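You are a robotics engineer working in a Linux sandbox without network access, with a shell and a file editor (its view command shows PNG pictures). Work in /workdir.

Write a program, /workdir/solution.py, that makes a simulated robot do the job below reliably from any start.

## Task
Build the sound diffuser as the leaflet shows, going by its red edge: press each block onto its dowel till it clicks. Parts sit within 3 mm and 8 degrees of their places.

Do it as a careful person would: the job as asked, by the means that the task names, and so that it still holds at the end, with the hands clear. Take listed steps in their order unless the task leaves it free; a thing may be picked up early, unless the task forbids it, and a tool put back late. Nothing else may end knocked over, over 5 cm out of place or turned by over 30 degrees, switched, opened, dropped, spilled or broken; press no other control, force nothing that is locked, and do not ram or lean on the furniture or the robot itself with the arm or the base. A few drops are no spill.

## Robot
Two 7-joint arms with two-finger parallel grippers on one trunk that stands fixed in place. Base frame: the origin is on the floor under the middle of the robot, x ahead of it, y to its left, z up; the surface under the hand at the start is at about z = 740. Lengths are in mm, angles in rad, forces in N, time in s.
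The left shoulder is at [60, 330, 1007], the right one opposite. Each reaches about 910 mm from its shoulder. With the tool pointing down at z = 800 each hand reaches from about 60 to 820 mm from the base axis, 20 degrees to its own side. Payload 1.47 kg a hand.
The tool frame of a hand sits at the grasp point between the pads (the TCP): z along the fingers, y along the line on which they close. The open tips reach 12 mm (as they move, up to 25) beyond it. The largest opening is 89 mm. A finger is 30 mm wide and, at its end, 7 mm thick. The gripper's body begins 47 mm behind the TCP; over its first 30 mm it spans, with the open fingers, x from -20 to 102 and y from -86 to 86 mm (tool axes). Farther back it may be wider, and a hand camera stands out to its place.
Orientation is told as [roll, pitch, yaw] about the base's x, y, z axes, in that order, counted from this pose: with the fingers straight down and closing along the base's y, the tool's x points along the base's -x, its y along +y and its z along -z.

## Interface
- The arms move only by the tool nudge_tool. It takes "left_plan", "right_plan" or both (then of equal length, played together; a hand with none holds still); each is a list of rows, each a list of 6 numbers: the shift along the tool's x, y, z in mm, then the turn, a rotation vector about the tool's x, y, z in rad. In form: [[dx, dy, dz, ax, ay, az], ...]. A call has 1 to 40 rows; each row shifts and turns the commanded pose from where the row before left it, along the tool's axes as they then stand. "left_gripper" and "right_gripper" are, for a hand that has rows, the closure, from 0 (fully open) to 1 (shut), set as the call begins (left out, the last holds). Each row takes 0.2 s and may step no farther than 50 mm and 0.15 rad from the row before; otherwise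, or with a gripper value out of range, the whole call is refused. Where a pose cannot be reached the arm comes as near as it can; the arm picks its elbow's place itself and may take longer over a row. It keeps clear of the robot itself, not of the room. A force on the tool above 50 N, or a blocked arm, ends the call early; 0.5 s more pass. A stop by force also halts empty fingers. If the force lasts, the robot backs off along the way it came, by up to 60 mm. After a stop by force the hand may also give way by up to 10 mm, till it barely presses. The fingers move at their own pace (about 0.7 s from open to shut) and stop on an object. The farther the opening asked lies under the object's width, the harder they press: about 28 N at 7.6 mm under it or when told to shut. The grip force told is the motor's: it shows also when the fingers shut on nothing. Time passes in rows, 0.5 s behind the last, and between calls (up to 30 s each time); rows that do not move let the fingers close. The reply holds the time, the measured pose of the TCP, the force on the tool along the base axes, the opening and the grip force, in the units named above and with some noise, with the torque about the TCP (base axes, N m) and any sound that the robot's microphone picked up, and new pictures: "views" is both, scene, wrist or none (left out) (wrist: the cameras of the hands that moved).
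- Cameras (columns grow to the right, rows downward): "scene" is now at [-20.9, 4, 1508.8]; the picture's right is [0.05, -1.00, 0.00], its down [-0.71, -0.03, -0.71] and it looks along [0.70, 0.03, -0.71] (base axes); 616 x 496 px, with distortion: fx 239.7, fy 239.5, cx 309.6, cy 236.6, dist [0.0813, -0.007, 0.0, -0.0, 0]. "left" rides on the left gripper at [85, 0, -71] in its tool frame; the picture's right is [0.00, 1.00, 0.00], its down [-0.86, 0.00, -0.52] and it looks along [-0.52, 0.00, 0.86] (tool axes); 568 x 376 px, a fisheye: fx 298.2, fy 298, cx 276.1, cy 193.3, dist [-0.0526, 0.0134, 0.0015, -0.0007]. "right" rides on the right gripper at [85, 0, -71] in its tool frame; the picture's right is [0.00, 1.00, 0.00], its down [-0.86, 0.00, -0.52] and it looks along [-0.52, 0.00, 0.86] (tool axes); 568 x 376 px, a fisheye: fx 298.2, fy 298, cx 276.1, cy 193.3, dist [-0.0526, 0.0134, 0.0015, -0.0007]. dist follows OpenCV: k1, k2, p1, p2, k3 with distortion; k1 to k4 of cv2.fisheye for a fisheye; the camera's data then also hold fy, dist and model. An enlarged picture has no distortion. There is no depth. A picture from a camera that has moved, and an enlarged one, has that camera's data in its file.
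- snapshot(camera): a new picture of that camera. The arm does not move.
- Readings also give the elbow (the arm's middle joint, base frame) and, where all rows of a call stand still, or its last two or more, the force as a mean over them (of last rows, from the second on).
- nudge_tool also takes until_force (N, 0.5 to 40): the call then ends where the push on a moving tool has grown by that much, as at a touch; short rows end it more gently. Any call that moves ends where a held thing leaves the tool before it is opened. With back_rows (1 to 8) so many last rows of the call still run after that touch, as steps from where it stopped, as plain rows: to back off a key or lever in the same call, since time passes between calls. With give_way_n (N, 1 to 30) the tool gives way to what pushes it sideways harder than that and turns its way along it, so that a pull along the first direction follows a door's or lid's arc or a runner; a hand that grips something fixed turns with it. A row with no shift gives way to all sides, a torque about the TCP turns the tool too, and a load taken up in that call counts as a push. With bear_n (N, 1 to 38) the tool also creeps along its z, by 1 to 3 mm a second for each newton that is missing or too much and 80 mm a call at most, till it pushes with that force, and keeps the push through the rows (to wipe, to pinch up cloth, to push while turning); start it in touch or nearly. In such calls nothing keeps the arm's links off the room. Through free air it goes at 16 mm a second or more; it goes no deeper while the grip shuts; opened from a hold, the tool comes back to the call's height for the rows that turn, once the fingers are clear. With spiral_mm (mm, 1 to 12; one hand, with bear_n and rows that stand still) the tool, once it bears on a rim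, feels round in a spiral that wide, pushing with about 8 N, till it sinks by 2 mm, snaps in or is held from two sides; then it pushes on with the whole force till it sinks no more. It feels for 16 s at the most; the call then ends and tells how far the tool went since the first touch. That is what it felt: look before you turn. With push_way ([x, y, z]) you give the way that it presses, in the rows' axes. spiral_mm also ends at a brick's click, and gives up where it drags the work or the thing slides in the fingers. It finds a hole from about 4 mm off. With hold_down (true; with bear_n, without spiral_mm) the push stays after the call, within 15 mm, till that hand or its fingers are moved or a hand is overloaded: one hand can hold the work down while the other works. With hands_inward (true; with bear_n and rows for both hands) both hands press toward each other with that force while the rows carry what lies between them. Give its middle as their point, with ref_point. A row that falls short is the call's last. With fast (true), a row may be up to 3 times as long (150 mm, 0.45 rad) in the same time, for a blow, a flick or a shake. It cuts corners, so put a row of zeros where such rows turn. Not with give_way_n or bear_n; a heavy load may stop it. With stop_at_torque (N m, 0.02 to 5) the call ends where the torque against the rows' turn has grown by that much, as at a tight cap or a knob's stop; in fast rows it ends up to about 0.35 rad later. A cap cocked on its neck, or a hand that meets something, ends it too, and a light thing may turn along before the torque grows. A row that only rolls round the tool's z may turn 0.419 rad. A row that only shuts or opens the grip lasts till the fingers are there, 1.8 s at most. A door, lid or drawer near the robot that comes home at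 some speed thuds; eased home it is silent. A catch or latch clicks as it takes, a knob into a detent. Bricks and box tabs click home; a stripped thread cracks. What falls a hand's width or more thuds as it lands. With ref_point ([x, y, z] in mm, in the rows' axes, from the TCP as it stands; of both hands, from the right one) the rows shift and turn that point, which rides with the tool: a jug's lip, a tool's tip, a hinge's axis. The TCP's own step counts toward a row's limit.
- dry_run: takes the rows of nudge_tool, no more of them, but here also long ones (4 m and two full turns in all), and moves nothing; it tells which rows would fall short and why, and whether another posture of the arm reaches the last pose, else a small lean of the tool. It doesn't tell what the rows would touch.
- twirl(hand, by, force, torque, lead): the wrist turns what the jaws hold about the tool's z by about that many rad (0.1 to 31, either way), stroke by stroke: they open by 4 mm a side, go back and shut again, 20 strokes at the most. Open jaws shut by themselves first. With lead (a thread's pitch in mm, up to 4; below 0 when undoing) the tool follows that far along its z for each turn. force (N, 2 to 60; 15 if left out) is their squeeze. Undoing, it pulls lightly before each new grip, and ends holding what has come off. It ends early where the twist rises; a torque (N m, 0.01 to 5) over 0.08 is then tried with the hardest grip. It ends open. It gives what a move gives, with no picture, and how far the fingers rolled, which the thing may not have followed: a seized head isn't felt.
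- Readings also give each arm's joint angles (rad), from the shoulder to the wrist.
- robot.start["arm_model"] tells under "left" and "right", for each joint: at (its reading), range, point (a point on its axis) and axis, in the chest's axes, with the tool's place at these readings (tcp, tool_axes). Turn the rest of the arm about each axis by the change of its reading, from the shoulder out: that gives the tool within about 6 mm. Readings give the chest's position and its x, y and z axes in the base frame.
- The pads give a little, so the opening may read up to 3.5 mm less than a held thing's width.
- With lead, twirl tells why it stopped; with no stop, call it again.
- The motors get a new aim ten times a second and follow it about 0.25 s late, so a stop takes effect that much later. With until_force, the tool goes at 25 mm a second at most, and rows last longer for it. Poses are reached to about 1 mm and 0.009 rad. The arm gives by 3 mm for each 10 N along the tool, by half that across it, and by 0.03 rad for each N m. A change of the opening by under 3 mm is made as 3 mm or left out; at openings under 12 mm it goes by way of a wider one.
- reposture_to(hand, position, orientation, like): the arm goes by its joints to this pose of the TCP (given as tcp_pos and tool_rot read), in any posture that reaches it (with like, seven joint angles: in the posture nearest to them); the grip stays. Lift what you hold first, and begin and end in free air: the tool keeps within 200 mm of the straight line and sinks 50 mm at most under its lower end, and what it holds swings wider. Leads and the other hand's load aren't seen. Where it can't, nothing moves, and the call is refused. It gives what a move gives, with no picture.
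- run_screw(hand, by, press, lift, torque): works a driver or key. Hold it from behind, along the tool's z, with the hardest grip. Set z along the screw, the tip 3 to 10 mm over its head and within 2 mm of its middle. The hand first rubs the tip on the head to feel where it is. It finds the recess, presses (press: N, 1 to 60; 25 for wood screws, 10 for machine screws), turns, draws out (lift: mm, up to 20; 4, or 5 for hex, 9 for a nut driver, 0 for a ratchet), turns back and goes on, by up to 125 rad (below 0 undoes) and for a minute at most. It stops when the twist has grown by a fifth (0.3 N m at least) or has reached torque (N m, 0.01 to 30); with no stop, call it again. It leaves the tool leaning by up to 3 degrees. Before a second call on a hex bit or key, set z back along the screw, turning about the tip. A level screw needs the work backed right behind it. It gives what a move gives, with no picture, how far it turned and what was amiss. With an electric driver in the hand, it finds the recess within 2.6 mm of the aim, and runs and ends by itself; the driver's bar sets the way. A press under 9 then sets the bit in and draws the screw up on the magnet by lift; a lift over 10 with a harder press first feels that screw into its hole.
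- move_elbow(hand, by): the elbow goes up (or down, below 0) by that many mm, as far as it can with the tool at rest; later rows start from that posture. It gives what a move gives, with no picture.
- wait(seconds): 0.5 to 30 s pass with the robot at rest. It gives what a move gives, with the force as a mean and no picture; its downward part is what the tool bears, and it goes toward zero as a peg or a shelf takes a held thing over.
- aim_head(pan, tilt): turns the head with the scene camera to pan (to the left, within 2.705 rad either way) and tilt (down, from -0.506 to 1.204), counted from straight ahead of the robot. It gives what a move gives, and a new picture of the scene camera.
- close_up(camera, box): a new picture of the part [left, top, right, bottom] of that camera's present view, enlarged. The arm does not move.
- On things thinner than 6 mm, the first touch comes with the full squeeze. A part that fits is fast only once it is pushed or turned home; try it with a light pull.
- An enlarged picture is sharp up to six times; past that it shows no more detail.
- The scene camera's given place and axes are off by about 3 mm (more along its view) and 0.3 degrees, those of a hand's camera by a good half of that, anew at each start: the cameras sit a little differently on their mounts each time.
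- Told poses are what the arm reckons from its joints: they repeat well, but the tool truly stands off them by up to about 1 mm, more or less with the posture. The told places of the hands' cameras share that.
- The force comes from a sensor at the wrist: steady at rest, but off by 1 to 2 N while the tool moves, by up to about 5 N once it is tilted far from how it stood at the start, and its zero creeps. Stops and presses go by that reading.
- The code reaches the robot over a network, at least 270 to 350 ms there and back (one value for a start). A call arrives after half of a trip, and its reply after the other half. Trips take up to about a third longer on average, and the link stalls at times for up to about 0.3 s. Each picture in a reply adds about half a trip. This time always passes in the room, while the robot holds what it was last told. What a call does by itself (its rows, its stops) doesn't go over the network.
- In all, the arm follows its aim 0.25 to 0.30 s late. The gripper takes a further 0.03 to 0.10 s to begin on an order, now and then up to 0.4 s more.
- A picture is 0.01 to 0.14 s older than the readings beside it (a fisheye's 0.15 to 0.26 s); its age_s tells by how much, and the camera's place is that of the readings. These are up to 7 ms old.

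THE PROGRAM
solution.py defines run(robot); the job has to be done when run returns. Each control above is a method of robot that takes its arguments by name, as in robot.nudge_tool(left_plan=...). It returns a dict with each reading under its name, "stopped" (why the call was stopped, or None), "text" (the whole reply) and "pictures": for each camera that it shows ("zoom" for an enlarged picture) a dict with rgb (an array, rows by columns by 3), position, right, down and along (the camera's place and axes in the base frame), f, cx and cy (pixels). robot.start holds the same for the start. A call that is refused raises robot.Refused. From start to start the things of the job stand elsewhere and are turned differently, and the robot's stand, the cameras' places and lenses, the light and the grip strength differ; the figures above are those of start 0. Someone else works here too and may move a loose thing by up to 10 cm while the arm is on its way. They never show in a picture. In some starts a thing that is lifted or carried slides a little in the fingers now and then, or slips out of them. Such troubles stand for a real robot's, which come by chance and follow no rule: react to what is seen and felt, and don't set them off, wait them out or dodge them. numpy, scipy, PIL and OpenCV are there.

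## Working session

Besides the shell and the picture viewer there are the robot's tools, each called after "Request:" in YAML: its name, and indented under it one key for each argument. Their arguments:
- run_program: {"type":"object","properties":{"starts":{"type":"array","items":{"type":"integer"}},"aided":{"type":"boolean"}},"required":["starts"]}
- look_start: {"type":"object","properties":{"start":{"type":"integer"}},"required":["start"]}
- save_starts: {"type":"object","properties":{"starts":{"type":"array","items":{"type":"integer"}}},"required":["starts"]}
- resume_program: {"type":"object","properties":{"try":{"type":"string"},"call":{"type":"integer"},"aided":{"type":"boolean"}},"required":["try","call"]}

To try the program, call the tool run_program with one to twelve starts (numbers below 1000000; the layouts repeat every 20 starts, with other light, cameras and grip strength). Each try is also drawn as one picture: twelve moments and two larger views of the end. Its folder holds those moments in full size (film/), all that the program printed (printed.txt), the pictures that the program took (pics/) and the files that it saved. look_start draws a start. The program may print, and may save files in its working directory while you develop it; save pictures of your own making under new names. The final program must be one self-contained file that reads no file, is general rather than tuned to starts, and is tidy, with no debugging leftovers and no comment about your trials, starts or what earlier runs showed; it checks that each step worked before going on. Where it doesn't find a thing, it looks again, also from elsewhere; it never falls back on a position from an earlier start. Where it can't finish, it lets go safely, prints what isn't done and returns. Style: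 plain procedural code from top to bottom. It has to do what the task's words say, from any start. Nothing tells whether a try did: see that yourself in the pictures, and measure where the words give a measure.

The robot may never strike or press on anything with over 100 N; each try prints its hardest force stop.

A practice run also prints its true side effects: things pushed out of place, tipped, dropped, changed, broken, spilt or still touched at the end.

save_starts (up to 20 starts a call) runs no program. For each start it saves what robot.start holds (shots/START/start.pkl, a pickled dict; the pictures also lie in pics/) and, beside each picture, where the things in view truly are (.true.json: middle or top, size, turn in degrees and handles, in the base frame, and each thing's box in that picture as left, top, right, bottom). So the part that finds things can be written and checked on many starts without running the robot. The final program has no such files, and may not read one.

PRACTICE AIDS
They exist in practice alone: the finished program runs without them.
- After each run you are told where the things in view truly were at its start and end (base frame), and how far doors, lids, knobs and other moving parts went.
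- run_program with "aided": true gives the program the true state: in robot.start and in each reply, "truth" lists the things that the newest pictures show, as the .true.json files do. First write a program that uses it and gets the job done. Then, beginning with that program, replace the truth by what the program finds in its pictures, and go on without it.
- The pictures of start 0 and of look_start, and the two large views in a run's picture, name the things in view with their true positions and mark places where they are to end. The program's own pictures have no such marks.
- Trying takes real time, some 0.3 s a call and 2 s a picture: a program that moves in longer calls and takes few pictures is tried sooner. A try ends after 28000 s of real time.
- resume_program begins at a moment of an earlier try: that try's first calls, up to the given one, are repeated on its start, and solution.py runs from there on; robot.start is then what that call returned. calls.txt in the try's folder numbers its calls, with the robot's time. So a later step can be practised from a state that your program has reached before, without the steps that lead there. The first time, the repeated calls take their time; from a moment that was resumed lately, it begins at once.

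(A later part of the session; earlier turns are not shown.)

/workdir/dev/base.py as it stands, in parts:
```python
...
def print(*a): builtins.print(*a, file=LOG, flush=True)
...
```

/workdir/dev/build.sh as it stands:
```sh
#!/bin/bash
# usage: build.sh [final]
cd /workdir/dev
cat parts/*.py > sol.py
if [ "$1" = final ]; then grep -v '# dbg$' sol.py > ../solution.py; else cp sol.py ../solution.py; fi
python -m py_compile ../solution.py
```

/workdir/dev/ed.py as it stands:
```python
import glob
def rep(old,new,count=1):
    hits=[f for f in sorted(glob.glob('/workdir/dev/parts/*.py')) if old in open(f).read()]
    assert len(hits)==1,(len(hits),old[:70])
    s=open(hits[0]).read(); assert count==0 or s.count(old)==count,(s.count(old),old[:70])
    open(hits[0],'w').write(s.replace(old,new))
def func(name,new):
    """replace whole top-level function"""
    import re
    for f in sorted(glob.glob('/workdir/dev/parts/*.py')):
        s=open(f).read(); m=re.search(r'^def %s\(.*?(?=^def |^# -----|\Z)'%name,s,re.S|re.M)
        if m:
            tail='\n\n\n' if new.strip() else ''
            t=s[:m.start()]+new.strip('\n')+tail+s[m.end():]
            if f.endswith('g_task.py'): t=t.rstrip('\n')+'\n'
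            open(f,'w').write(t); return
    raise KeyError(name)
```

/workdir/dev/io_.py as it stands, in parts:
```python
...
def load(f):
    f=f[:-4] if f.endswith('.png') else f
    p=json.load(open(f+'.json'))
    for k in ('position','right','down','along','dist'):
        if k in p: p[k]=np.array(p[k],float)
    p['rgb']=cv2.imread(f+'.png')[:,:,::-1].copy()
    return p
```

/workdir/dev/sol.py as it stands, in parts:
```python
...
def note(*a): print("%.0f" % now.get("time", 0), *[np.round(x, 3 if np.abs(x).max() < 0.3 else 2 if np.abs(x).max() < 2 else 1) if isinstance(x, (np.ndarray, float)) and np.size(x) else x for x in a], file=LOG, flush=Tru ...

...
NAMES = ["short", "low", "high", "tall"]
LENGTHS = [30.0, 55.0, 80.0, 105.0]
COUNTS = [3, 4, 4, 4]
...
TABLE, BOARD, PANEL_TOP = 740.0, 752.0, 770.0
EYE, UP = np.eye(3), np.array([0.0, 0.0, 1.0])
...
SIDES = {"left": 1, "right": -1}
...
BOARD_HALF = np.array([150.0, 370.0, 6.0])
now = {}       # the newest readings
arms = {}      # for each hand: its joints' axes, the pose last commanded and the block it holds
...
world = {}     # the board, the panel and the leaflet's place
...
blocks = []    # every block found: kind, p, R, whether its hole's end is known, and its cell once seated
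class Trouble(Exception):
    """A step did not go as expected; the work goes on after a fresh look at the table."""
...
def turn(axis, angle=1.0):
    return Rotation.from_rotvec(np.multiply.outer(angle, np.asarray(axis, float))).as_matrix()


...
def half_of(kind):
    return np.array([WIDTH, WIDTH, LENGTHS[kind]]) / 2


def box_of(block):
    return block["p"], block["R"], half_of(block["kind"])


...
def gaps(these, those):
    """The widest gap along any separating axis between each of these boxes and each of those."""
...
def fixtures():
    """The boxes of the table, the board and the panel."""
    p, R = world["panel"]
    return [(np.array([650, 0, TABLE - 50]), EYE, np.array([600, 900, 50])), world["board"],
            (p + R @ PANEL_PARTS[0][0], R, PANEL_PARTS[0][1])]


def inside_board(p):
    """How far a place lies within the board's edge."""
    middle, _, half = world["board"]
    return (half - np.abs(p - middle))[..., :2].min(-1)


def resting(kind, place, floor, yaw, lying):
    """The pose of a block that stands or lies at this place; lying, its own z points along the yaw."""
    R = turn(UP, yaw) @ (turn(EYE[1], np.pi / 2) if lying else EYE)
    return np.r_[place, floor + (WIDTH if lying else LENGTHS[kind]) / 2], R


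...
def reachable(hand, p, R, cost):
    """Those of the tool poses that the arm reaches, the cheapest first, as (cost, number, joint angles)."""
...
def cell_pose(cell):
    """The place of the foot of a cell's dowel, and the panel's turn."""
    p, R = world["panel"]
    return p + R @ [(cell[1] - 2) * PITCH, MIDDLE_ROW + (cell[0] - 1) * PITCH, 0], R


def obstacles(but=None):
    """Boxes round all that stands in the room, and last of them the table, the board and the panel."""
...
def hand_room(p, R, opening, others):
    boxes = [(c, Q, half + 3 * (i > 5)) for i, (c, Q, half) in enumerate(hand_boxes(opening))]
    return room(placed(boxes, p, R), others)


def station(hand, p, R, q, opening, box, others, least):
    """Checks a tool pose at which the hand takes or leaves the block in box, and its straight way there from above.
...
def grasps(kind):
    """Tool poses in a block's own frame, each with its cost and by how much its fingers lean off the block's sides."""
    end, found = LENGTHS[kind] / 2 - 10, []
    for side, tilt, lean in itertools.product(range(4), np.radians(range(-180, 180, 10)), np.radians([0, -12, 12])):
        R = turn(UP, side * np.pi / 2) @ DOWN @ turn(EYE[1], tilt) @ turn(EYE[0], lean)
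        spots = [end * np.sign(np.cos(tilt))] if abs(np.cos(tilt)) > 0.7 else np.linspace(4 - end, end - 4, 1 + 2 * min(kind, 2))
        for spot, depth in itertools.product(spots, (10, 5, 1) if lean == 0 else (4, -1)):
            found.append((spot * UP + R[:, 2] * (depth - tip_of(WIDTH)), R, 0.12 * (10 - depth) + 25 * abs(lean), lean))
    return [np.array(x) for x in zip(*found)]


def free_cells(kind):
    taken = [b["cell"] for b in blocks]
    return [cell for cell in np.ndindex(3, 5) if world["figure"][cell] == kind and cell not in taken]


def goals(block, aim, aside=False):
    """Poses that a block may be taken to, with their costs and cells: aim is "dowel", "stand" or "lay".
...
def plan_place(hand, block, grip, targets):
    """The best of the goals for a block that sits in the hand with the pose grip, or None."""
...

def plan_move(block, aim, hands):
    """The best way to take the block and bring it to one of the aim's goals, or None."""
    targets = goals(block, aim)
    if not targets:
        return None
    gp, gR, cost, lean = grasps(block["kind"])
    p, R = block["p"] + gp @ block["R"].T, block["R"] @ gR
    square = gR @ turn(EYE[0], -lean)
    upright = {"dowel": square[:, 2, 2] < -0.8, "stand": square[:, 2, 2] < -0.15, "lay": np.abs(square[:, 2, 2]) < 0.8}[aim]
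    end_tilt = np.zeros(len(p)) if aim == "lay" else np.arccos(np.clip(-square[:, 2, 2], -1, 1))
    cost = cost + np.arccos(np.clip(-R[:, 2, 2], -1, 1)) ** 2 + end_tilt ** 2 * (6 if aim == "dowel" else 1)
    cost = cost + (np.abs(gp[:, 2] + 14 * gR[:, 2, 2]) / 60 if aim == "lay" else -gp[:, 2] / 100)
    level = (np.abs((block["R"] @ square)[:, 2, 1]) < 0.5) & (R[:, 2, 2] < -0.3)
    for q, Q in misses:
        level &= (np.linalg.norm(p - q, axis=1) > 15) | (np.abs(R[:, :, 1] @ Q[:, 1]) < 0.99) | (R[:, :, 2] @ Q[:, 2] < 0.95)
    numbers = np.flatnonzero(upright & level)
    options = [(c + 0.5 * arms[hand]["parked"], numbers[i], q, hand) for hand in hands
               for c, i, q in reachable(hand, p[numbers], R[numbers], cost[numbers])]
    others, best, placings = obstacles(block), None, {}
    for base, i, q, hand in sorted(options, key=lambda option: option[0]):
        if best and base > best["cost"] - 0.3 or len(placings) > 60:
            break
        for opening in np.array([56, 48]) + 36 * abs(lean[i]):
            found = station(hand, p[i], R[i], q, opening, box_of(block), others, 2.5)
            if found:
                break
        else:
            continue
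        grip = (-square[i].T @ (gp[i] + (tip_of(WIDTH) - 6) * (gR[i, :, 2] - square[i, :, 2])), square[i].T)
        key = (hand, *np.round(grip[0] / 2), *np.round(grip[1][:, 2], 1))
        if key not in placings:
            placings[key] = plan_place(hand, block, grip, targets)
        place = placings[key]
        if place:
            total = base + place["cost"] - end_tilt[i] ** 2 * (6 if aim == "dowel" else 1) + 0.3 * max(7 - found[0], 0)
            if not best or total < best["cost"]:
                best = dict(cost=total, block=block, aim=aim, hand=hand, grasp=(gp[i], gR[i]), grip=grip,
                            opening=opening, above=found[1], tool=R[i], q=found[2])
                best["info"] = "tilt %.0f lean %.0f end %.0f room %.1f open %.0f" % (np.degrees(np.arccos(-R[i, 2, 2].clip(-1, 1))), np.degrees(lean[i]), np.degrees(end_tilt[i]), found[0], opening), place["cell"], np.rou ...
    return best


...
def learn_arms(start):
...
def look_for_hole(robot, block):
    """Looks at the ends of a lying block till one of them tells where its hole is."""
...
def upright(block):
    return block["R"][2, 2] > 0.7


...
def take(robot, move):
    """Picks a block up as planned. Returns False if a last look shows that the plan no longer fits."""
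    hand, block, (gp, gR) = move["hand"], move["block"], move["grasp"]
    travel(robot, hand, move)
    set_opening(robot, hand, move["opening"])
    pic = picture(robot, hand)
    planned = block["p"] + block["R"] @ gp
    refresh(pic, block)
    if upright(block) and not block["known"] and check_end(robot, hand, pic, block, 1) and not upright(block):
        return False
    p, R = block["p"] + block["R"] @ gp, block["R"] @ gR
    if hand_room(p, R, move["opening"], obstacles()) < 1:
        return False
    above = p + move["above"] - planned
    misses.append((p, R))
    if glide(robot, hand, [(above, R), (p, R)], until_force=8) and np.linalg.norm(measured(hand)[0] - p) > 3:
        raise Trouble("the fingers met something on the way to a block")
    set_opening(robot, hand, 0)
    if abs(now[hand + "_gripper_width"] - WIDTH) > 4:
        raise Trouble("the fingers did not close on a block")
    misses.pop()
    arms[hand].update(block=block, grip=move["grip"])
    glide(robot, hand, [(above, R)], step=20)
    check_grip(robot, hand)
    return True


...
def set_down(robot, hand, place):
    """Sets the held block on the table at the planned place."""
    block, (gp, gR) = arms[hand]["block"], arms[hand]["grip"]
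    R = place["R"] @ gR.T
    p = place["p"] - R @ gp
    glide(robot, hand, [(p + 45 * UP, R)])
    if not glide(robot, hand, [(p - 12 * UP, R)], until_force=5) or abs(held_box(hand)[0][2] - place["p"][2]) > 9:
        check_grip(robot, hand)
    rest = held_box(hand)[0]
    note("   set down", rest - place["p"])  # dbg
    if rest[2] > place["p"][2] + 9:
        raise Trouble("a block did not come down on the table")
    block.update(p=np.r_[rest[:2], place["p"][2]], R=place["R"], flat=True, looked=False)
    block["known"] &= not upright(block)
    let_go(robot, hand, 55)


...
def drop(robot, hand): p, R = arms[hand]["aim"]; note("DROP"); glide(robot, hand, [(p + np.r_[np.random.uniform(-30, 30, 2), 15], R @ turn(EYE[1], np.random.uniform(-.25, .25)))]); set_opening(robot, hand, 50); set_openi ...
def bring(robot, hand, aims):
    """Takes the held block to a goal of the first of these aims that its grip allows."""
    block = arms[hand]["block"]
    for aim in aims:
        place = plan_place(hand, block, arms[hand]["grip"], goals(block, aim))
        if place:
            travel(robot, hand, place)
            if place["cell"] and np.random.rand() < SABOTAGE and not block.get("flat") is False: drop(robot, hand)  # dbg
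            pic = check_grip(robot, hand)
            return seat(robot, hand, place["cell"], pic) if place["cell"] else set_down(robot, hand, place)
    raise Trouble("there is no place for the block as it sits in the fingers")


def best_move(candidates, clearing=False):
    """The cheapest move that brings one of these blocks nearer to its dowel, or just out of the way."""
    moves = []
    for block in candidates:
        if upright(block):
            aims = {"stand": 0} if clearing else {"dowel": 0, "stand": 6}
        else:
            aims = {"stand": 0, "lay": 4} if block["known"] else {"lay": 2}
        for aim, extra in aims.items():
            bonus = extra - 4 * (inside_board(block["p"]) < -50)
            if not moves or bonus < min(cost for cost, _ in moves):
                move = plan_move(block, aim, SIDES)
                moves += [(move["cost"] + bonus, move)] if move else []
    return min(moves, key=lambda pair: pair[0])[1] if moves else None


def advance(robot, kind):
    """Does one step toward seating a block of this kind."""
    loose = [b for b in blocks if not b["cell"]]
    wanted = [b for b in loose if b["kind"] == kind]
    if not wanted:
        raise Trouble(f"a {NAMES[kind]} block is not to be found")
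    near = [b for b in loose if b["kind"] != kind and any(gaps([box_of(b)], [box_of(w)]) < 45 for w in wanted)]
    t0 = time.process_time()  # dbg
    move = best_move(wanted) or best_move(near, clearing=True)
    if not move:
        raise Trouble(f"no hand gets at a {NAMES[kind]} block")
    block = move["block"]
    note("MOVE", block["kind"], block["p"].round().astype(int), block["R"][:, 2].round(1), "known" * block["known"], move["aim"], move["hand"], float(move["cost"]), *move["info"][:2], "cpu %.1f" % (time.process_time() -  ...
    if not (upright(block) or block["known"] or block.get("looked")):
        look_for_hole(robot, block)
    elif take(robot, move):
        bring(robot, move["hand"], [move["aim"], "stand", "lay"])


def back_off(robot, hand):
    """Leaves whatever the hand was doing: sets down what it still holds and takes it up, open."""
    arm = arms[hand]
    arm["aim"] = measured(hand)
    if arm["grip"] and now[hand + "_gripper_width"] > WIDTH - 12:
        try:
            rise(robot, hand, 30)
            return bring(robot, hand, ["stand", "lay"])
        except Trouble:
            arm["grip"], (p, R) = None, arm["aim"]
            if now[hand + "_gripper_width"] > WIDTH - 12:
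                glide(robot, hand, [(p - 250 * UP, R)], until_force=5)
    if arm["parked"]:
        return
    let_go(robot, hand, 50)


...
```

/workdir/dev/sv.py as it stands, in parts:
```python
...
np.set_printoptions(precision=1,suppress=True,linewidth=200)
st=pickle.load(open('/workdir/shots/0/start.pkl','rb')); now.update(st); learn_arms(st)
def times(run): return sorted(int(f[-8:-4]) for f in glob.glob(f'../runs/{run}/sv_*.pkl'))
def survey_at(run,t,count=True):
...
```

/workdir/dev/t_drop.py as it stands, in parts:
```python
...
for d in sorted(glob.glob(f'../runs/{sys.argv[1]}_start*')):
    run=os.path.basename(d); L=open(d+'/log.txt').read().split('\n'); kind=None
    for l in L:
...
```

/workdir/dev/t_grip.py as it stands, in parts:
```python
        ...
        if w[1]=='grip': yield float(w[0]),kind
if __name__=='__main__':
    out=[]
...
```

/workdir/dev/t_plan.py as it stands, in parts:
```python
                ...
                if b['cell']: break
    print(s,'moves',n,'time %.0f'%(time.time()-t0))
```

```bash
cd /workdir/dev; cat > e1.py <<'E'
from ed import *
rep('''def plan_move(block, aim, hands):
    """The best way to take the block and bring it to one of the aim's goals, or None."""
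    targets = goals(block, aim)''','''def plan_move(block, aim, others, aside, least):
    """The best way to take the block from among the others and bring it to one of the aim's goals, or None."""
    targets = goals(block, aim, aside)''')
rep('''numbers[i], q, hand) for hand in hands
               for c, i, q in reachable(hand, p[numbers], R[numbers], cost[numbers])]
    others, best, placings = obstacles(block), None, {}''','''numbers[i], q, hand) for hand in SIDES
               for c, i, q in reachable(hand, p[numbers], R[numbers], cost[numbers])]
    best, placings = None, {}''')
rep('''        for opening in np.array([56, 48]) + 36 * abs(lean[i]):
            found = station(hand, p[i], R[i], q, opening, box_of(block), others, 2.5)''','''        for opening in np.array([56, 43 + 2 * least]) + 36 * abs(lean[i]):
            found = station(hand, p[i], R[i], q, opening, box_of(block), others, least)''')
rep('''block=block, aim=aim, hand=hand, grasp=(gp[i], gR[i]), grip=grip,
                            opening=opening, above''','''block=block, aim=aim, aside=aside, hand=hand, grasp=(gp[i], gR[i]), grip=grip,
                            opening=opening, least=least, above''')
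rep('''obstacles()) < 1:
        return False''','''obstacles()) < move["least"] - 1.5:
        return False''')
rep('''def bring(robot, hand, aims):''','''def bring(robot, hand, aims, aside):''')
rep('''goals(block, aim))
        if place:
            travel''','''goals(block, aim, aside))
        if place:
            travel''')
rep('''return bring(robot, hand, ["stand", "lay"])''','''return bring(robot, hand, ["stand", "lay"], False)''')
rep('''flat=True, looked=False)''','''flat=True, looked=False, urgent=False)''')
func('best_move','''
def best_move(candidates, aside=False, least=2.5):
    """The cheapest move that brings one of these blocks nearer to its dowel, or else just aside."""
    moves = []
    for block in candidates:
        if upright(block):
            aims = {"stand": 0} if aside else {"dowel": 0, "stand": 6}
        elif aside:
            aims = {"lay": 0}
        else:
            aims = {"stand": 0, "lay": 4} if block["known"] else {"lay": 2}
        for aim, extra in aims.items():
            bonus = extra - 4 * (inside_board(block["p"]) < -50 and not aside)
            if not moves or bonus < min(cost for cost, _ in moves):
                move = plan_move(block, aim, obstacles(block), aside, least)
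                moves += [(move["cost"] + bonus, move)] if move else []
    return min(moves, key=lambda pair: pair[0])[1] if moves else None


def walled_in(block):
    """Whether the block will be hard to get at once the panel is built up to its kind."""
    if gaps([box_of(block)], fixtures()[-1:]) > 130:
        return False
    walls = [(cell_pose(cell)[0] + UP * LENGTHS[kind] / 2, world["panel"][1], half_of(kind))
             for kind in range(block["kind"] + 1) for cell in free_cells(kind)]
    others = walls + [box_of(b) for b in blocks if b["cell"] or b["kind"] > block["kind"]] + fixtures()
    move = plan_move(block, "stand" if upright(block) else "lay", others, False, 4.0)
    return not move or move["cost"] > 6


def neighbours(these):
    return [b for b in blocks if not b["cell"] and all(b is not t for t in these) and any(gaps([box_of(b)], [box_of(t)]) < 45 for t in these)]


def next_move(kind):
    """The next move toward seating the blocks of this kind. Blocks that the work would wall in are fetched first."""
    loose = [b for b in blocks if not b["cell"]]
    for block in loose:
        if "urgent" not in block:
            block["urgent"] = walled_in(block)
    wanted, urgent = [b for b in loose if b["kind"] == kind], [b for b in loose if b["urgent"]]
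    if not wanted:
        raise Trouble(f"a {NAMES[kind]} block is not to be found")
    for candidates, aside, least in (([b for b in wanted if b["urgent"]], False, 2.5), (urgent, True, 2.5), (neighbours(urgent), True, 2.5),
                                     (wanted, False, 2.5), (neighbours(wanted), True, 2.5), (wanted, False, 0.5), (neighbours(wanted), True, 0.5)):
        move = best_move([b for b in candidates if not aside or inside_board(b["p"]) > -50], aside, least)
        if move:
            return move
    raise Trouble(f"no hand gets at a {NAMES[kind]} block")
''')
func('advance','''
def advance(robot, kind):
    """Does one step toward seating a block of this kind."""
    t0 = time.process_time()  # dbg
    move = next_move(kind)
    block = move["block"]
    note("MOVE", block["kind"], block["p"].round().astype(int), block["R"][:, 2].round(1), "known" * block["known"], move["aim"], "aside" * move["aside"], move["hand"], float(move["cost"]), *move["info"][:2], "cpu %.1f" % (time.process_time() - t0))  # dbg
    if not (upright(block) or block["known"] or block.get("looked") or move["aside"]):
        look_for_hole(robot, block)
    elif take(robot, move):
        bring(robot, move["hand"], [move["aim"], "stand", "lay"], move["aside"])
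''')
E
python e1.py; ./build.sh; cat > t_sim.py <<'E'
"""kinematic run of the planner on true layouts"""
from vis import *
import time,sys,pickle,os,json,glob,re,ast
st=pickle.load(open('/workdir/shots/0/start.pkl','rb')); now.update(st); learn_arms(st)
KIND=dict(short=0,low=1,high=2,tall=3)
def layout(s,rng):
    seen={}
    for f in glob.glob(f'../shots/{s}/pics/*.true.json'):
        for t in json.load(open(f))['things']: seen[(t['name'],tuple(t['centre']))]=t
    B=[]; W={}
    for t in seen.values():
        if 'panel' in t['name']: W['panel']=(np.r_[t['centre'][:2],PANEL_TOP],turn(UP,np.radians((t['yaw']+90+90)%180-90-90)))
        elif 'block' in t['name']:
            k=KIND[t['name'].split()[0]]; p,R=resting(k,t['centre'][:2],BOARD,np.radians(t['yaw']),t['tilt']>45)
            if t['tilt']>45 and rng.random()<.5: R=R@turn(EYE[0],np.pi)
            B.append(dict(kind=k,p=p,R=R,flat=True,share=1,known=False,cell=None))
    runs=[d for d in sorted(glob.glob('../runs/0*_start*')) if int(d.split('start')[1])%20==s]
    sv=[f for d in runs for f in glob.glob(d+'/sv_*.pkl')]; lay=[f for f in glob.glob('lay*.pkl') if int(f[3:-4])%20==s]
    w=pickle.load(open((sv+lay)[0],'rb'))[0] if sv+lay else None
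    if w: W.update({k:w[k] for k in('board','leaflet','figure')}); assert np.abs(W['panel'][1]-w['panel'][1]).max()<.1,(W['panel'][1],w['panel'][1])
    else:
        figs=[l for d in runs if os.path.exists(d+'/log.txt') for l in open(d+'/log.txt') if ' figure ' in l]
        W['figure']=np.array(ast.literal_eval(re.search(r'\[\[.*\]\]',figs[0])[0])) if figs else rng.permutation(np.repeat(range(4),COUNTS)).reshape(3,5)
        W['board']=(np.r_[W['panel'][0][:2]+[75,0],746],EYE,BOARD_HALF); W['leaflet']=(W['board'][0]+[330,100,114],EYE,np.array([50,150,125.]))
    return W,B
def play(rng,verbose=False):
    n=0; ok=True
    for kind in range(4):
        for _ in range(30):
            if not free_cells(kind): break
            try: m=next_move(kind)
            except Trouble as e: print('  FAIL',e,[b['p'].round() for b in blocks if b['kind']==kind and not b['cell']]); ok=False; break
            b=m['block']
            if not (upright(b) or b['known'] or m['aside']): b['known']=True; continue
            pl=plan_place(m['hand'],b,m['grip'],goals(b,m['aim'],m['aside'])); n+=1
            if verbose or m['cost']>5 or m['aside'] or m['least']<2 or m['aim']=='lay' and inside_board(b['p'])<-50: print('  ',b['kind'],b['p'].round(),m['aim'],'aside'*m['aside'],m['hand'],round(m['cost'],1),*m['info'][:2],pl['p'].round())
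            b.update(p=pl['p'],R=pl['R'],cell=pl['cell'],urgent=False)
            for h in SIDES: arms[h]['parked']=h!=m['hand']
        else: print('  LOOP',kind); ok=False
    return n,ok
if __name__=='__main__':
    np.set_printoptions(suppress=True)
    for s in [int(a) for a in sys.argv[1:]] or range(20):
        rng=np.random.default_rng(s); w,B=layout(s,rng); world.update(w); blocks[:]=B; t0=time.time()
        print(s,'moves %d ok %s'%play(rng,len(sys.argv)==2),'time %.0f'%(time.time()-t0),flush=True)
E
python t_sim.py 13 2>&1 | cut -c1-170
```

```text
   2 [ 727. -116.  771.] lay aside right 8.2 tilt 16 lean 12 end 0 room 8.8 open 64 None [ 406. -330.  759.]
   0 [557. 309. 767.] dowel  left 1.1 tilt 0 lean 0 end 0 room 9.0 open 56 (1, 1) [617.  -5. 785.]
   0 [596. 188. 767.] dowel  left 1.3 tilt 0 lean 0 end 0 room 9.0 open 56 (1, 3) [618. -83. 785.]
   0 [ 606. -276.  767.] dowel  right 3.2 tilt 0 lean 0 end 0 room 2.7 open 56 (0, 2) [579. -45. 785.]
   1 [ 683. -347.  780.] dowel  right 0.4 tilt 0 lean 0 end 0 room 9.0 open 56 (2, 2) [656. -43. 798.]
   1 [ 563. -216.  771.] stand  right 2.3 tilt 40 lean 0 end 50 room 7.4 open 56 None [406.   0. 768.]
   1 [406.   0. 768.] dowel  right 0.7 tilt 0 lean 0 end 0 room 9.0 open 56 (1, 0) [616.  34. 798.]
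   1 [610. 130. 771.] stand  left 3.0 tilt 50 lean 0 end 40 room 5.9 open 56 None [406.   0. 768.]
   1 [406.   0. 768.] dowel  left 1.0 tilt 0 lean 0 end 0 room 9.0 open 56 (0, 1) [578.  -6. 798.]
   1 [728. 290. 771.] lay  left 0.6 tilt 0 lean 0 end 0 room 9.0 open 56 None [346.   0. 759.]
   1 [346.   0. 759.] stand  left 2.2 tilt 20 lean 0 end 70 room 6.8 open 56 None [406.   0. 768.]
   1 [406.   0. 768.] dowel  left 1.8 tilt 0 lean 0 end 0 room 9.0 open 56 (0, 4) [ 580. -123.  798.]
   2 [ 406. -330.  759.] stand  right 2.5 tilt 20 lean 0 end 70 room 6.8 open 56 None [406.   0. 780.]
   2 [406.   0. 780.] dowel  right 0.2 tilt 0 lean 0 end 0 room 9.0 open 56 (2, 0) [655.  35. 810.]
   2 [ 681. -275.  792.] dowel  right 0.3 tilt 0 lean 0 end 0 room 9.0 open 56 (2, 3) [657. -82. 810.]
   2 [673. 117. 792.] dowel  left 1.7 tilt 0 lean 0 end 0 room 9.0 open 56 (0, 0) [577.  33. 810.]
   2 [725. 217. 771.] lay  left 0.6 tilt 0 lean 0 end 0 room 7.4 open 56 None [346.   0. 759.]
   2 [346.   0. 759.] stand  left 2.1 tilt 20 lean 0 end 70 room 6.8 open 56 None [406.   0. 780.]
   2 [406.   0. 780.] dowel  left 1.5 tilt 10 lean 0 end 10 room 9.0 open 56 (1, 4) [ 619. -122.  810.]
   3 [ 756. -273.  804.] dowel  right 0.4 tilt 10 lean 0 end 10 room 9.0 open 56 (2, 1) [656.  -4. 822.]
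   3 [789. -90. 771.] lay  right 2.8 tilt 20 lean 0 end 0 room 6.8 open 56 None [346.   0. 759.]
   3 [346.   0. 759.] stand  right 1.9 tilt 20 lean 0 end 70 room 6.8 open 56 None [406.   0. 792.]
   3 [406.   0. 792.] dowel  right 0.4 tilt 0 lean 0 end 0 room 9.0 open 56 (2, 4) [ 658. -121.  822.]
   3 [803. 192. 771.] lay  left 2.8 tilt 20 lean 0 end 0 room 6.6 open 56 None [346.   0. 759.]
   3 [346.   0. 759.] stand  left 1.9 tilt 20 lean 0 end 70 room 6.8 open 56 None [406.   0. 792.]
   3 [406.   0. 792.] dowel  left 0.6 tilt 0 lean 0 end 0 room 9.0 open 56 (1, 2) [617. -44. 822.]
   3 [802. 122. 771.] lay  left 1.3 tilt 20 lean 0 end 0 room 6.8 open 56 None [346.   0. 759.]
   3 [346.   0. 759.] stand  left 1.9 tilt 20 lean 0 end 70 room 6.8 open 56 None [406.   0. 792.]
   3 [406.   0. 792.] dowel  left 1.4 tilt 0 lean 0 end 0 room 9.0 open 56 (0, 3) [579. -84. 822.]
13 moves 29 ok True time 46
```

```bash
cd /workdir/dev; export OMP_NUM_THREADS=1 OPENBLAS_NUM_THREADS=1; (python t_sim.py 0 1 2 3 4 5 6 7 8 9 > s1.txt 2>&1 &) ; timeout 560 python t_sim.py 10 11 12 14 15 16 17 18 19 > s2.txt 2>&1; sleep 15; cat s1.txt s2.txt | cut -c1-150
```

```text
   3 [ 790. -301.  771.] lay aside right 6.4 tilt 16 lean 12 end 0 room 8.5 open 64 None [ 413. -330.  759.]
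   3 [ 413. -330.  759.] lay  right 1.4 tilt 10 lean 0 end 0 room 7.0 open 56 None [353.   0. 759.]
0 moves 32 ok True time 74
   2 [ 687. -239.  771.] lay aside right 4.3 tilt 20 lean 0 end 0 room 3.0 open 48 None [416. 330. 759.]
1 moves 24 ok True time 25
   3 [782. 112. 771.] lay aside left 8.1 tilt 16 lean -12 end 0 room 3.3 open 64 None [412. 330. 759.]
   3 [412. 330. 759.] lay  left 1.4 tilt 10 lean 0 end 0 room 7.0 open 56 None [352.   0. 759.]
2 moves 26 ok True time 34
   1 [ 590. -224.  771.] lay aside right 4.7 tilt 50 lean 0 end 0 room 7.6 open 56 None [ 431. -330.  759.]
   3 [ 785. -162.  771.] lay aside right 7.4 tilt 16 lean 12 end 0 room 8.5 open 64 None [431. 330. 759.]
3 moves 32 ok True time 43
Traceback (most recent call last):
  File "/workdir/dev/t_sim.py", line 44, in <module>
    rng=np.random.default_rng(s); w,B=layout(s,rng); world.update(w); blocks[:]=B; t0=time.time()
                                      ~~~~~~^^^^^^^
  File "/workdir/dev/t_sim.py", line 20, in layout
    if w: W.update({k:w[k] for k in('board','leaflet','figure')}); assert np.abs(W['panel'][1]-w['panel'][1]).max()<.1,(W['panel'][1],w['panel'][1])
                                                                          ^^^^^^^^^^^^^^^^^^^^^^^^^^^^^^^^^^^^^^^^^^^^
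AssertionError: (array([[ 0.,  1.,  0.],
       [-1.,  0.,  0.],
       [ 0.,  0.,  1.]]), array([[-0.49436259,  0.86925579, -0.        ],
       [-0.86925579, -0.49436259, -0.        ],
       [-0.        ,  0.        ,  1.        ]]))
   0 [585. 196. 767.] dowel  right 7.5 tilt 12 lean -12 end 0 room 7.0 open 64 (1, 1) [603.   3. 785.]
   1 [699. 276. 771.] stand  left 9.6 tilt 61 lean -12 end 30 room 4.4 open 64 None [392.   0. 768.]
10 moves 31 ok True time 65
   1 [591. 128. 771.] lay aside right 0.7 tilt 0 lean 0 end 0 room 7.0 open 56 None [ 411. -330.  759.]
   2 [720. 194. 771.] lay aside left 1.5 tilt 0 lean 0 end 0 room 7.5 open 56 None [411. 330. 759.]
   3 [791. 227. 771.] lay aside left 8.0 tilt 12 lean 12 end 0 room 9.2 open 64 None [411. 220. 759.]
   1 [ 411. -330.  759.] lay  right 0.6 tilt 10 lean 0 end 0 room 7.0 open 56 None [411.   0. 759.]
   2 [411. 330. 759.] lay  left 0.9 tilt 10 lean 0 end 0 room 7.0 open 56 None [351.   0. 759.]
11 moves 32 ok True time 45
   0 [604. 196. 767.] dowel  right 8.0 tilt 16 lean -12 end 10 room 8.3 open 64 (1, 1) [580.  14. 785.]
12 moves 26 ok True time 47
14 moves 28 ok True time 50
   0 [621. 174. 767.] stand  left 9.3 tilt 41 lean 12 end 40 room 4.6 open 64 None [417.   0. 755.]
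15 moves 27 ok True time 27
   1 [589. 230. 771.] lay aside left 1.6 tilt 0 lean 0 end 0 room 6.5 open 56 None [400. 330. 759.]
16 moves 30 ok True time 39
   2 [ 742. -111.  771.] lay aside right 7.9 tilt 23 lean 12 end 0 room 6.7 open 64 None [ 414. -330.  759.]
17 moves 29 ok True time 36
Traceback (most recent call last):
  File "/workdir/dev/t_sim.py", line 44, in <module>
    rng=np.random.default_rng(s); w,B=layout(s,rng); world.update(w); blocks[:]=B; t0=time.time()
                                      ~~~~~~^^^^^^^
  File "/workdir/dev/t_sim.py", line 20, in layout
    if w: W.update({k:w[k] for k in('board','leaflet','figure')}); assert np.abs(W['panel'][1]-w['panel'][1]).max()<.1,(W['panel'][1],w['panel'][1])
                                                                          ^^^^^^^^^^^^^^^^^^^^^^^^^^^^^^^^^^^^^^^^^^^^
AssertionError: (array([[ 0.9945219 ,  0.10452846,  0.        ],
       [-0.10452846,  0.9945219 ,  0.        ],
       [ 0.        ,  0.        ,  1.        ]]), array([[-0.99555531, -0.09417864,  0.        ],
       [ 0.09417864, -0.99555531, -0.        ],
       [ 0.        , -0.        ,  1.        ]]))
```

```bash
cd /workdir/dev; python - <<'E'
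import glob,re
for f in sorted(glob.glob('../runs/01[234]_*/log.txt')):
    L=open(f).read().split('\n')
    for i,l in enumerate(L):
        if 'MOVE' in l and re.search('lean -?12',l):
            nxt=[]
            for m in L[i+1:]:
                if 'MOVE' in m or 'survey' in m: break
                if 'grip' in m or 'TROUBLE' in m or 'hole' in m: nxt.append(re.sub(r'\s+',' ',m.split(None,1)[1])[:48])
            if nxt and not (len(nxt)==1 and 'hole' in nxt[0]): print(f[8:19],l.split()[0],l.split()[2],re.search('(dowel|stand|lay).*room \S+',l)[0],'|',' ; '.join([n for n in nxt if 'hole' not in n][:2]))
E
```

```text
013_start22 829 3 stand left 9.2 tilt 16 lean 12 end 80 room 8.5 | grip [-0.5 -0.1 -3.4] [-0.003] 0.93 38.0 28.6 ; grip [-1.06 0.02 0.26] [0.008] 0.94 38.0 27.5
013_start22 921 3 lay right 9.6 tilt 32 lean 12 end 0 room 8.3 | grip [-2.8 0.9 4.6] [-0.006] 0.89 38.3 27.7 ; grip [-0.02 -0.26 -0.54] [0.009] 0.88 38.3 27.7
013_start26 956 3 stand left 8.4 tilt 23 lean -12 end 70 room 6.3 | grip [-1. -0.57 1.73] [-0.003] 0.99 38.0 27.7 ; grip [ 0.22 1.15 -1.11] [-0.009] 0.94 38.0 28.0
013_start26 1032 3 stand right 8.2 tilt 41 lean -12 end 50 room 6.9 | grip [ 0.37 -1.89 -0.81] [0.007] 0.99 38.0 27.3 ; grip [-0.06 -0.14 1.59] [0.001] 0.97 38.0 27.1
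014_start10 113 0 dowel right 8.3 tilt 12 lean -12 end 0 room 7.1 | grip ODD [-1.7 -2. 4.4] [0.013] 0.66 39.5 28.1 ; grip ODD [-2.3 -0.2 -0.6] [-0.18] 0.75 39.5 28.2
014_start11 2514 3 stand left 8.5 tilt 23 lean -12 end 70 room 6.3 | grip [-0.2 -2.2 -4.5] [-0.009] 0.97 38.2 28.0 ; grip [-0.5 0.53 0.18] [0.] 0.98 38.2 27.7
014_start14 3005 3 stand left 8.8 tilt 51 lean 12 end 40 room 5.5 | grip [-2.5 1.3 4.4] [-0.029] 0.98 38.1 27.3 ; grip [-0.3 0.4 0.56] [0.003] 0.99 38.1 28.1
014_start15 108 0 stand left 9.7 tilt 41 lean -12 end 40 room 4.1 | TROUBLE the fingers did not close on a block
014_start15 2631 3 stand left 9.1 tilt 23 lean -12 end 70 room 6.3 | grip [ 0.97 0.16 -0.67] [0.] 0.94 38.1 26.7 ; grip [-1.5 -1.3 3.1] [-0.009] 0.94 38.1 26.6
014_start16 1687 1 lay left 7.3 tilt 12 lean -12 end 0 room 7.4 | TROUBLE a low block is not where it was
014_start16 1774 1 lay left 7.3 tilt 12 lean -12 end 0 room 7.4 | TROUBLE a low block is not where it was
014_start16 1833 1 lay left 7.3 tilt 12 lean -12 end 0 room 7.4 | TROUBLE a low block is not where it was
014_start16 1892 1 lay left 7.3 tilt 12 lean -12 end 0 room 7.4 | TROUBLE a low block is not where it was
014_start16 3236 1 lay left 7.3 tilt 12 lean -12 end 0 room 7.4 | TROUBLE a low block is not where it was
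014_start16 3341 1 stand right 10.4 tilt 41 lean 12 end 50 room 4.6 | TROUBLE a low block is not where it was
014_start16 3404 1 lay left 7.3 tilt 12 lean -12 end 0 room 7.4 | TROUBLE a low block is not where it was
014_start16 3473 1 lay left 7.3 tilt 12 lean -12 end 0 room 7.4 | TROUBLE a low block is not where it was
014_start16 3579 1 stand right 10.5 tilt 32 lean 12 end 60 room 4.4 | grip [-0.5 0.8 2.8] [0.022] 0.94 37.9 24.9 ; grip [1.1 0.11 0.87] [-0.006] 0.99 37.9 24.1
014_start17 1404 3 lay left 8.2 tilt 23 lean -12 end 0 room 6.3 | grip [-0.94 -0.68 -0.7 ] [-0.054] 0.85 37.9 27.4 ; grip [ 0.37 -0.19 1.45] [0.06] 0.88 37.9 27.3
014_start4/ 2672 2 lay right 9.0 tilt 28 lean -12 end 0 room 8.3 | TROUBLE a high block is not where it was
014_start8/ 1265 3 stand right 9.1 tilt 41 lean 12 end 50 room 4.3 | grip [ 0.2 2.8 -0.7] [0.018] 0.97 38.4 27.5 ; grip [-0.45 -0.27 -1.36] [-0.008] 0.95 38.1 27.4<stdin>:10: SyntaxWarning: invalid escape sequence '\S'
```

```bash
cd /workdir/dev; cat > e1.py <<'E'
from ed import *
func('walled_in','''
def walled_in(block):
    """Whether the block will be much harder to get at once the panel is built up to its kind."""
    if gaps([box_of(block)], fixtures()[-1:]) > 130:
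        return False
    walls = [(cell_pose(cell)[0] + UP * LENGTHS[kind] / 2, world["panel"][1], half_of(kind))
             for kind in range(block["kind"] + 1) for cell in free_cells(kind)]
    others, costs = [box_of(b) for b in blocks if b["cell"] or b["kind"] > block["kind"]] + fixtures(), []
    for boxes in (walls + others, others):
        move = plan_move(block, "stand" if upright(block) else "lay", boxes, False, 3.0)
        costs.append(move["cost"] if move else np.inf)
        if costs[0] < 6:
            return False
    return costs[0] > costs[1] + 2
''')
func('neighbours','''
def neighbours(these):
    loose = [b for b in blocks if not b["cell"] and inside_board(b["p"]) > -50 and all(b is not t for t in these)]
    return [b for b in loose if any(gaps([box_of(b)], [box_of(t)]) < 45 for t in these)]
''')
func('next_move','''
def next_move(kind):
    """The next move toward seating the blocks of this kind.

    Blocks that the work would wall in are fetched first, and an awkward grasp waits till its neighbours are cleared away."""
    loose = [b for b in blocks if not b["cell"]]
    for block in loose:
        if "urgent" not in block:
            block["urgent"] = walled_in(block)
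    wanted, urgent = [b for b in loose if b["kind"] == kind], [b for b in loose if b["urgent"]]
    if not wanted:
        raise Trouble(f"a {NAMES[kind]} block is not to be found")
    move = best_move([b for b in wanted if b["urgent"]]) or best_move(urgent, aside=True) or best_move(neighbours(urgent), aside=True)
    move = move or best_move(wanted)
    if not move or move["cost"] > 6.5 and not move["block"]["urgent"]:
        clearing = best_move(neighbours([move["block"]] if move else wanted), aside=True)
        if clearing and (not move or clearing["cost"] < 4.5):
            move = clearing
    move = move or best_move(wanted, least=0.5) or best_move(neighbours(wanted), aside=True, least=0.5)
    if not move:
        raise Trouble(f"no hand gets at a {NAMES[kind]} block")
    return move
''')
E
python e1.py; ./build.sh
python - <<'E'
s=open('t_sim.py').read()
s=s.replace("; assert np.abs(W['panel'][1]-w['panel'][1]).max()<.1,(W['panel'][1],w['panel'][1])","; W['panel']=(W['panel'][0],max(W['panel'][1]@turn(UP,np.arange(4)*np.pi/2),key=lambda Q:np.trace(Q.T@w['panel'][1])))")
s=s.replace("sv=[f for d in runs for f in glob.glob(d+'/sv_*.pkl')]","sv=[f for d in runs for f in sorted(glob.glob(d+'/sv_*.pkl'))]")
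open('t_sim.py','w').write(s)
E
export OMP_NUM_THREADS=1 OPENBLAS_NUM_THREADS=1; (python t_sim.py 0 1 2 3 4 5 6 7 8 9 > s1.txt 2>&1 &) ; timeout 560 python t_sim.py 10 11 12 13 14 15 16 17 18 19 > s2.txt 2>&1; sleep 15; cat s1.txt s2.txt | cut -c1-110
```

```text
   3 [ 790. -301.  771.] stand  right 8.5 tilt 23 lean 12 end 70 room 6.3 open 64 None [413.   0. 792.]
0 moves 30 ok True time 69
1 moves 24 ok True time 27
   3 [782. 112. 771.] stand  left 10.0 tilt 16 lean 12 end 80 room 8.5 open 64 None [412.   0. 792.]
2 moves 24 ok True time 31
   1 [ 590. -224.  771.] lay aside left 4.8 tilt 40 lean 0 end 0 room 4.1 open 56 None [431. 330. 759.]
   3 [ 785. -162.  771.] stand  right 8.0 tilt 41 lean -12 end 50 room 6.9 open 64 None [431.   0. 792.]
3 moves 31 ok True time 61
4 moves 27 ok True time 42
5 moves 24 ok True time 35
   3 [789. 275. 771.] stand  left 8.8 tilt 23 lean 12 end 70 room 6.3 open 64 None [352.   0. 792.]
6 moves 25 ok True time 49
   1 [583. 158. 771.] lay aside left 1.8 tilt 0 lean 0 end 0 room 5.2 open 56 None [415. 330. 759.]
   1 [415. 330. 759.] lay  left 1.1 tilt 10 lean 0 end 0 room 7.0 open 56 None [415.   0. 759.]
7 moves 28 ok True time 36
   3 [ 731. -193.  771.] lay aside right 1.7 tilt 10 lean 0 end 0 room 4.4 open 48 None [ 408. -330.  759.]
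   1 [566.   5. 771.] lay aside right 1.0 tilt 10 lean 0 end 0 room 7.0 open 56 None [408. 330. 759.]
8 moves 30 ok True time 40
  FAIL no hand gets at a tall block [array([823., 184., 771.])]
9 moves 23 ok False time 28
   2 [661. 125. 792.] stand aside right 0.1 tilt 20 lean 0 end 20 room 9.0 open 56 None [392. 330. 780.]
   2 [660. 197. 792.] stand aside left 0.3 tilt 10 lean 0 end 10 room 9.0 open 56 None [ 392. -330.  780.]
10 moves 33 ok True time 68
   1 [591. 128. 771.] lay aside right 0.7 tilt 0 lean 0 end 0 room 7.0 open 56 None [ 408. -330.  759.]
   1 [ 408. -330.  759.] lay  right 0.6 tilt 10 lean 0 end 0 room 7.0 open 56 None [408.   0. 759.]
   3 [791. 227. 771.] stand  left 8.3 tilt 23 lean 12 end 70 room 6.3 open 64 None [408.   0. 792.]
11 moves 31 ok True time 54
   2 [689. 193. 792.] stand aside left 0.2 tilt 0 lean 0 end 0 room 9.0 open 56 None [415. 330. 780.]
12 moves 27 ok True time 41
   2 [ 727. -116.  771.] lay aside right 8.7 tilt 16 lean 12 end 0 room 8.8 open 64 None [ 407. -330.  759.]
13 moves 29 ok True time 43
14 moves 28 ok True time 52
   2 [684. 110. 792.] stand aside right 0.1 tilt 20 lean 0 end 20 room 9.0 open 56 None [416. 330. 780.]
   2 [699. 186. 771.] lay aside left 2.9 tilt 20 lean 0 end 0 room 4.8 open 56 None [ 416. -330.  759.]
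15 moves 27 ok True time 35
   1 [589. 230. 771.] lay aside left 1.6 tilt 0 lean 0 end 0 room 6.5 open 56 None [400. 330. 759.]
16 moves 30 ok True time 41
   2 [ 742. -111.  771.] lay aside right 7.9 tilt 23 lean 12 end 0 room 6.7 open 64 None [ 414. -330.  759.]
17 moves 29 ok True time 38
   1 [670. 266. 771.] lay  left 5.4 tilt 50 lean 0 end 0 room 7.2 open 56 None [406. 110. 759.]
18 moves 24 ok True time 32
   1 [ 616. -191.  771.] lay aside right 2.3 tilt 10 lean 0 end 0 room 4.0 open 56 None [ 429. -330.  759.]
19 moves 28 ok True time 48
```

```bash
cd /workdir/dev; grep "MOVE 3" ../runs/013_start29/log.txt | cut -c1-120 | head -12; cat > t1.py <<'E'
from t_sim import *
np.set_printoptions(suppress=True,precision=2)
rng=np.random.default_rng(9); w,B=layout(9,rng); world.update(w); blocks[:]=B
b=[b for b in B if b['p'][0]==823][0]; print(b['R'][:,2],world['panel'][0],world['board'][0],world['leaflet'][0],world['leaflet'][2],world['leaflet'][1][:,0])
blocks[:]=[b]
gp,gR,cost,lean=grasps(3); p,R=b['p']+gp@b['R'].T,b['R']@gR
n=np.flatnonzero((np.abs((R@turn(EYE[0],-lean))[:,2,1])<.5)&(R[:,2,2]<-.3))
for h in SIDES:
    r=reachable(h,p[n],R[n],cost[n]); print(h,len(r))
    for c,i,q in r[:5]: i=n[i]; print('  ',round(c,1),p[i],R[i][:,2],q,round(hand_room(p[i],R[i],64,obstacles()),1),station(h,p[i],R[i],q,64,box_of(b),obstacles(b),-20) is not None)
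E
python t1.py
```

```text
783 MOVE 3 [ 786 -323  804] [0. 0. 1.]  dowel right -0.09 tilt 10 lean 0 end 10 room 9.0 open 56 (2, 1) cpu 0.8
820 MOVE 3 [ 776 -220  771] [ 0.6  0.8 -0. ]  lay right 0.62 tilt 10 lean 0 end 0 room 7.0 open 56 None cpu 0.7
825 MOVE 3 [821 184 771] [-0.7  0.7 -0. ]  lay left 1.92 tilt 10 lean 0 end 0 room 7.3 open 56 None cpu 0.8
834 MOVE 3 [827 182 771] [-0.7  0.7 -0. ] known stand left 1.74 tilt 20 lean 0 end 70 room 6.8 open 56 None cpu 0.4
865 MOVE 3 [442   0 792] [0. 0. 1.]  dowel right 0.6 tilt 0 lean 0 end 0 room 9.0 open 56 (2, 4) cpu 0.3
906 MOVE 3 [827 116 771] [-0.8  0.6 -0. ]  lay left 1.79 tilt 20 lean 0 end 0 room 6.8 open 56 None cpu 0.5
912 MOVE 3 [ 778 -222  771] [ 0.6  0.8 -0. ] known lay right 0.98 tilt 0 lean 0 end 0 room 9.0 open 56 None cpu 0.7
942 MOVE 3 [442   0 759] [ 0.9 -0.5  0. ] known stand right 1.93 tilt 20 lean 0 end 70 room 6.8 open 56 None cpu 0.3
970 MOVE 3 [442   0 792] [0. 0. 1.]  dowel right 0.258 tilt 0 lean 0 end 0 room 9.0 open 56 (1, 2) cpu 0.2
1023 MOVE 3 [823 115 771] [ 0.8 -0.6  0. ] known lay left 1.86 tilt 20 lean 0 end 0 room 6.8 open 56 None cpu 0.4
1053 MOVE 3 [442   0 759] [0.9 0.5 0. ] known stand left 1.93 tilt 20 lean 0 end 70 room 6.8 open 56 None cpu 0.5
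1083 MOVE 3 [442   0 792] [0. 0. 1.]  dowel right 1.55 tilt 0 lean 0 end 0 room 9.0 open 56 (0, 3) cpu 0.8
[0.14 0.99 0.  ] [647. -88. 770.] [702.25 -87.75 746.  ] [1059.01   95.35  853.75] [ 50.   230.41 125.  ] [ 0.96  0.26 -0.12]
left 0
right 0
```

```bash
cd /workdir/dev; python - <<'E'
import json,glob
for s in (9,13):
    seen={}
    for f in glob.glob(f'../shots/{s}/pics/*.true.json'):
        for t in json.load(open(f))['things']: seen[(t['name'],tuple(t['centre']))]=t
    for t in seen.values():
        if t['tilt']>45: print(s,t['name'][:5],t['centre'],t['yaw'],t['tilt'])
E
grep "MOVE [123]" ../runs/014_start13/log.txt | grep " 77[01]\]" | grep -v known | cut -c1-60 | sort -u -k3,4 | head;  grep "MOVE [12]" ../runs/013_start29/log.txt | grep " 77[01]\]" | grep -v known | cut -c1-60
```

```text
9 tall  [824.0, 116.0, 771.0] -43.0 90
9 tall  [777.0, -223.0, 771.0] 55.0 90
9 tall  [823.0, 184.0, 771.0] 82.0 90
9 high  [724.0, 85.0, 771.0] -18.0 90
9 low d [759.0, -388.0, 771.0] -125.0 90
9 low d [732.0, 268.0, 771.0] 163.0 90
9 low d [626.0, 83.0, 771.0] -6.0 90
13 tall  [802.0, 122.0, 771.0] -1.0 90
13 tall  [789.0, -90.0, 771.0] 80.0 90
13 tall  [803.0, 192.0, 771.0] 18.0 90
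13 high  [727.0, -116.0, 771.0] 52.0 90
13 high  [725.0, 217.0, 771.0] -180.0 90
13 low d [728.0, 290.0, 771.0] 19.0 90
13 low d [610.0, 130.0, 771.0] 120.0 90
13 low d [563.0, -216.0, 771.0] -54.0 90
488 MOVE 1 [ 563 -216  771] [-0.6  0.8 -0. ]  lay right 0.32
556 MOVE 1 [611 130 771] [-0.5  0.9 -0. ]  lay left 1.31 til
551 MOVE 1 [728 290 771] [0.9 0.3 0. ]  lay left 0.77 tilt 0
893 MOVE 2 [725 217 771] [ 1.  0. -0.]  lay left 0.76 tilt 0
1393 MOVE 3 [802 124 771] [ 1. -0. -0.]  lay left 0.81 tilt 
1306 MOVE 3 [804 192 771] [ 0.8  0.6 -0. ]  lay left 2.3 til
243 MOVE 1 [624  87 771] [ 1.  -0.1  0. ]  lay right 0.37 ti
254 MOVE 1 [625  83 771] [ 1.  -0.1  0. ]  lay right 0.32 ti
340 MOVE 1 [ 760 -388  771] [0.6 0.8 0. ]  lay right 0.77 ti
344 MOVE 1 [731 271 771] [0.5 0.9 0. ]  lay left 0.85 tilt 0
349 MOVE 1 [ 760 -387  771] [0.6 0.8 0. ]  lay right 1.01 ti
681 MOVE 2 [721  87 771] [-0.9  0.3 -0. ]  lay left 0.67 til
```

```bash
cd /workdir/dev; cat > e1.py <<'E'
from ed import *
rep('''np.radians([0, -12, 12])):''','''np.radians([0, -12, 12, -25, 25])):''')
rep('''    level = (np.abs((block["R"] @ square)[:, 2, 1]) < 0.5) & (R[:, 2, 2] < -0.3)
''','''    level = (np.abs((block["R"] @ square)[:, 2, 1]) < 0.5) & (R[:, 2, 2] < -0.3) & (np.abs(lean) * np.hypot(*R[:, :2, 0].T) < 0.27)
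''')
E
python e1.py; ./build.sh; cat > t1.py <<'E'
from t_sim import *
np.set_printoptions(suppress=True,precision=2)
rng=np.random.default_rng(9); w,B=layout(9,rng); world.update(w); blocks[:]=B
b=[b for b in B if b['p'][0]==823][0]; blocks[:]=[b]; world['panel']=(np.array([580,0,770.]),EYE)
for k,ly in ((3,1),(1,1),(3,0),(0,0)):
  b['kind']=k; print('kind',k,'lying',ly)
  for x in (790,820,850):
    row=''
    for y in (0,100,200,330,430):
        c=[]
        for yaw in (0,.78,1.2,1.57,1.95,2.35) if ly else (0,.4,.8,1.2):
            b['p'],b['R']=resting(k,[x,y],BOARD,yaw,ly); m=plan_move(b,'lay' if ly else 'stand',obstacles(b),False,2.5)
            c.append('-' if not m else 'o' if 'lean 0' in m['info'][0] else 'l' if '12' in m['info'][0].split()[3] else 'L')
        row+=''.join(c)+' '
    print(x,row,flush=True)
E
timeout 560 python t1.py
```

```text
kind 3 lying 1
790 oooloo oooloo oolloo oooloo oooloo 
820 oooloo oooloo oolloo oooloo ooollo 
850 ooo-oo ool-oo oo--oo ool-lo ooo-lo 
kind 1 lying 1
790 oooloo oooloo oolloo oooloo oooloo 
820 ooo-oo oolloo oolloo oooloo ooollo 
850 ool-lo ol--oo oo--oo ool-lo ool-lo 
kind 3 lying 0
790 oooo oooo oooo oooo oooo 
820 oooo oooo oooo oooo oooo 
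850 oooo oooo oooo oooo oooo 
kind 0 lying 0
790 oooo oooo oooo oooo oooo 
820 oooo oooo oooo oooo oooo 
850 oooo oooo oooo oooo oooo 
```

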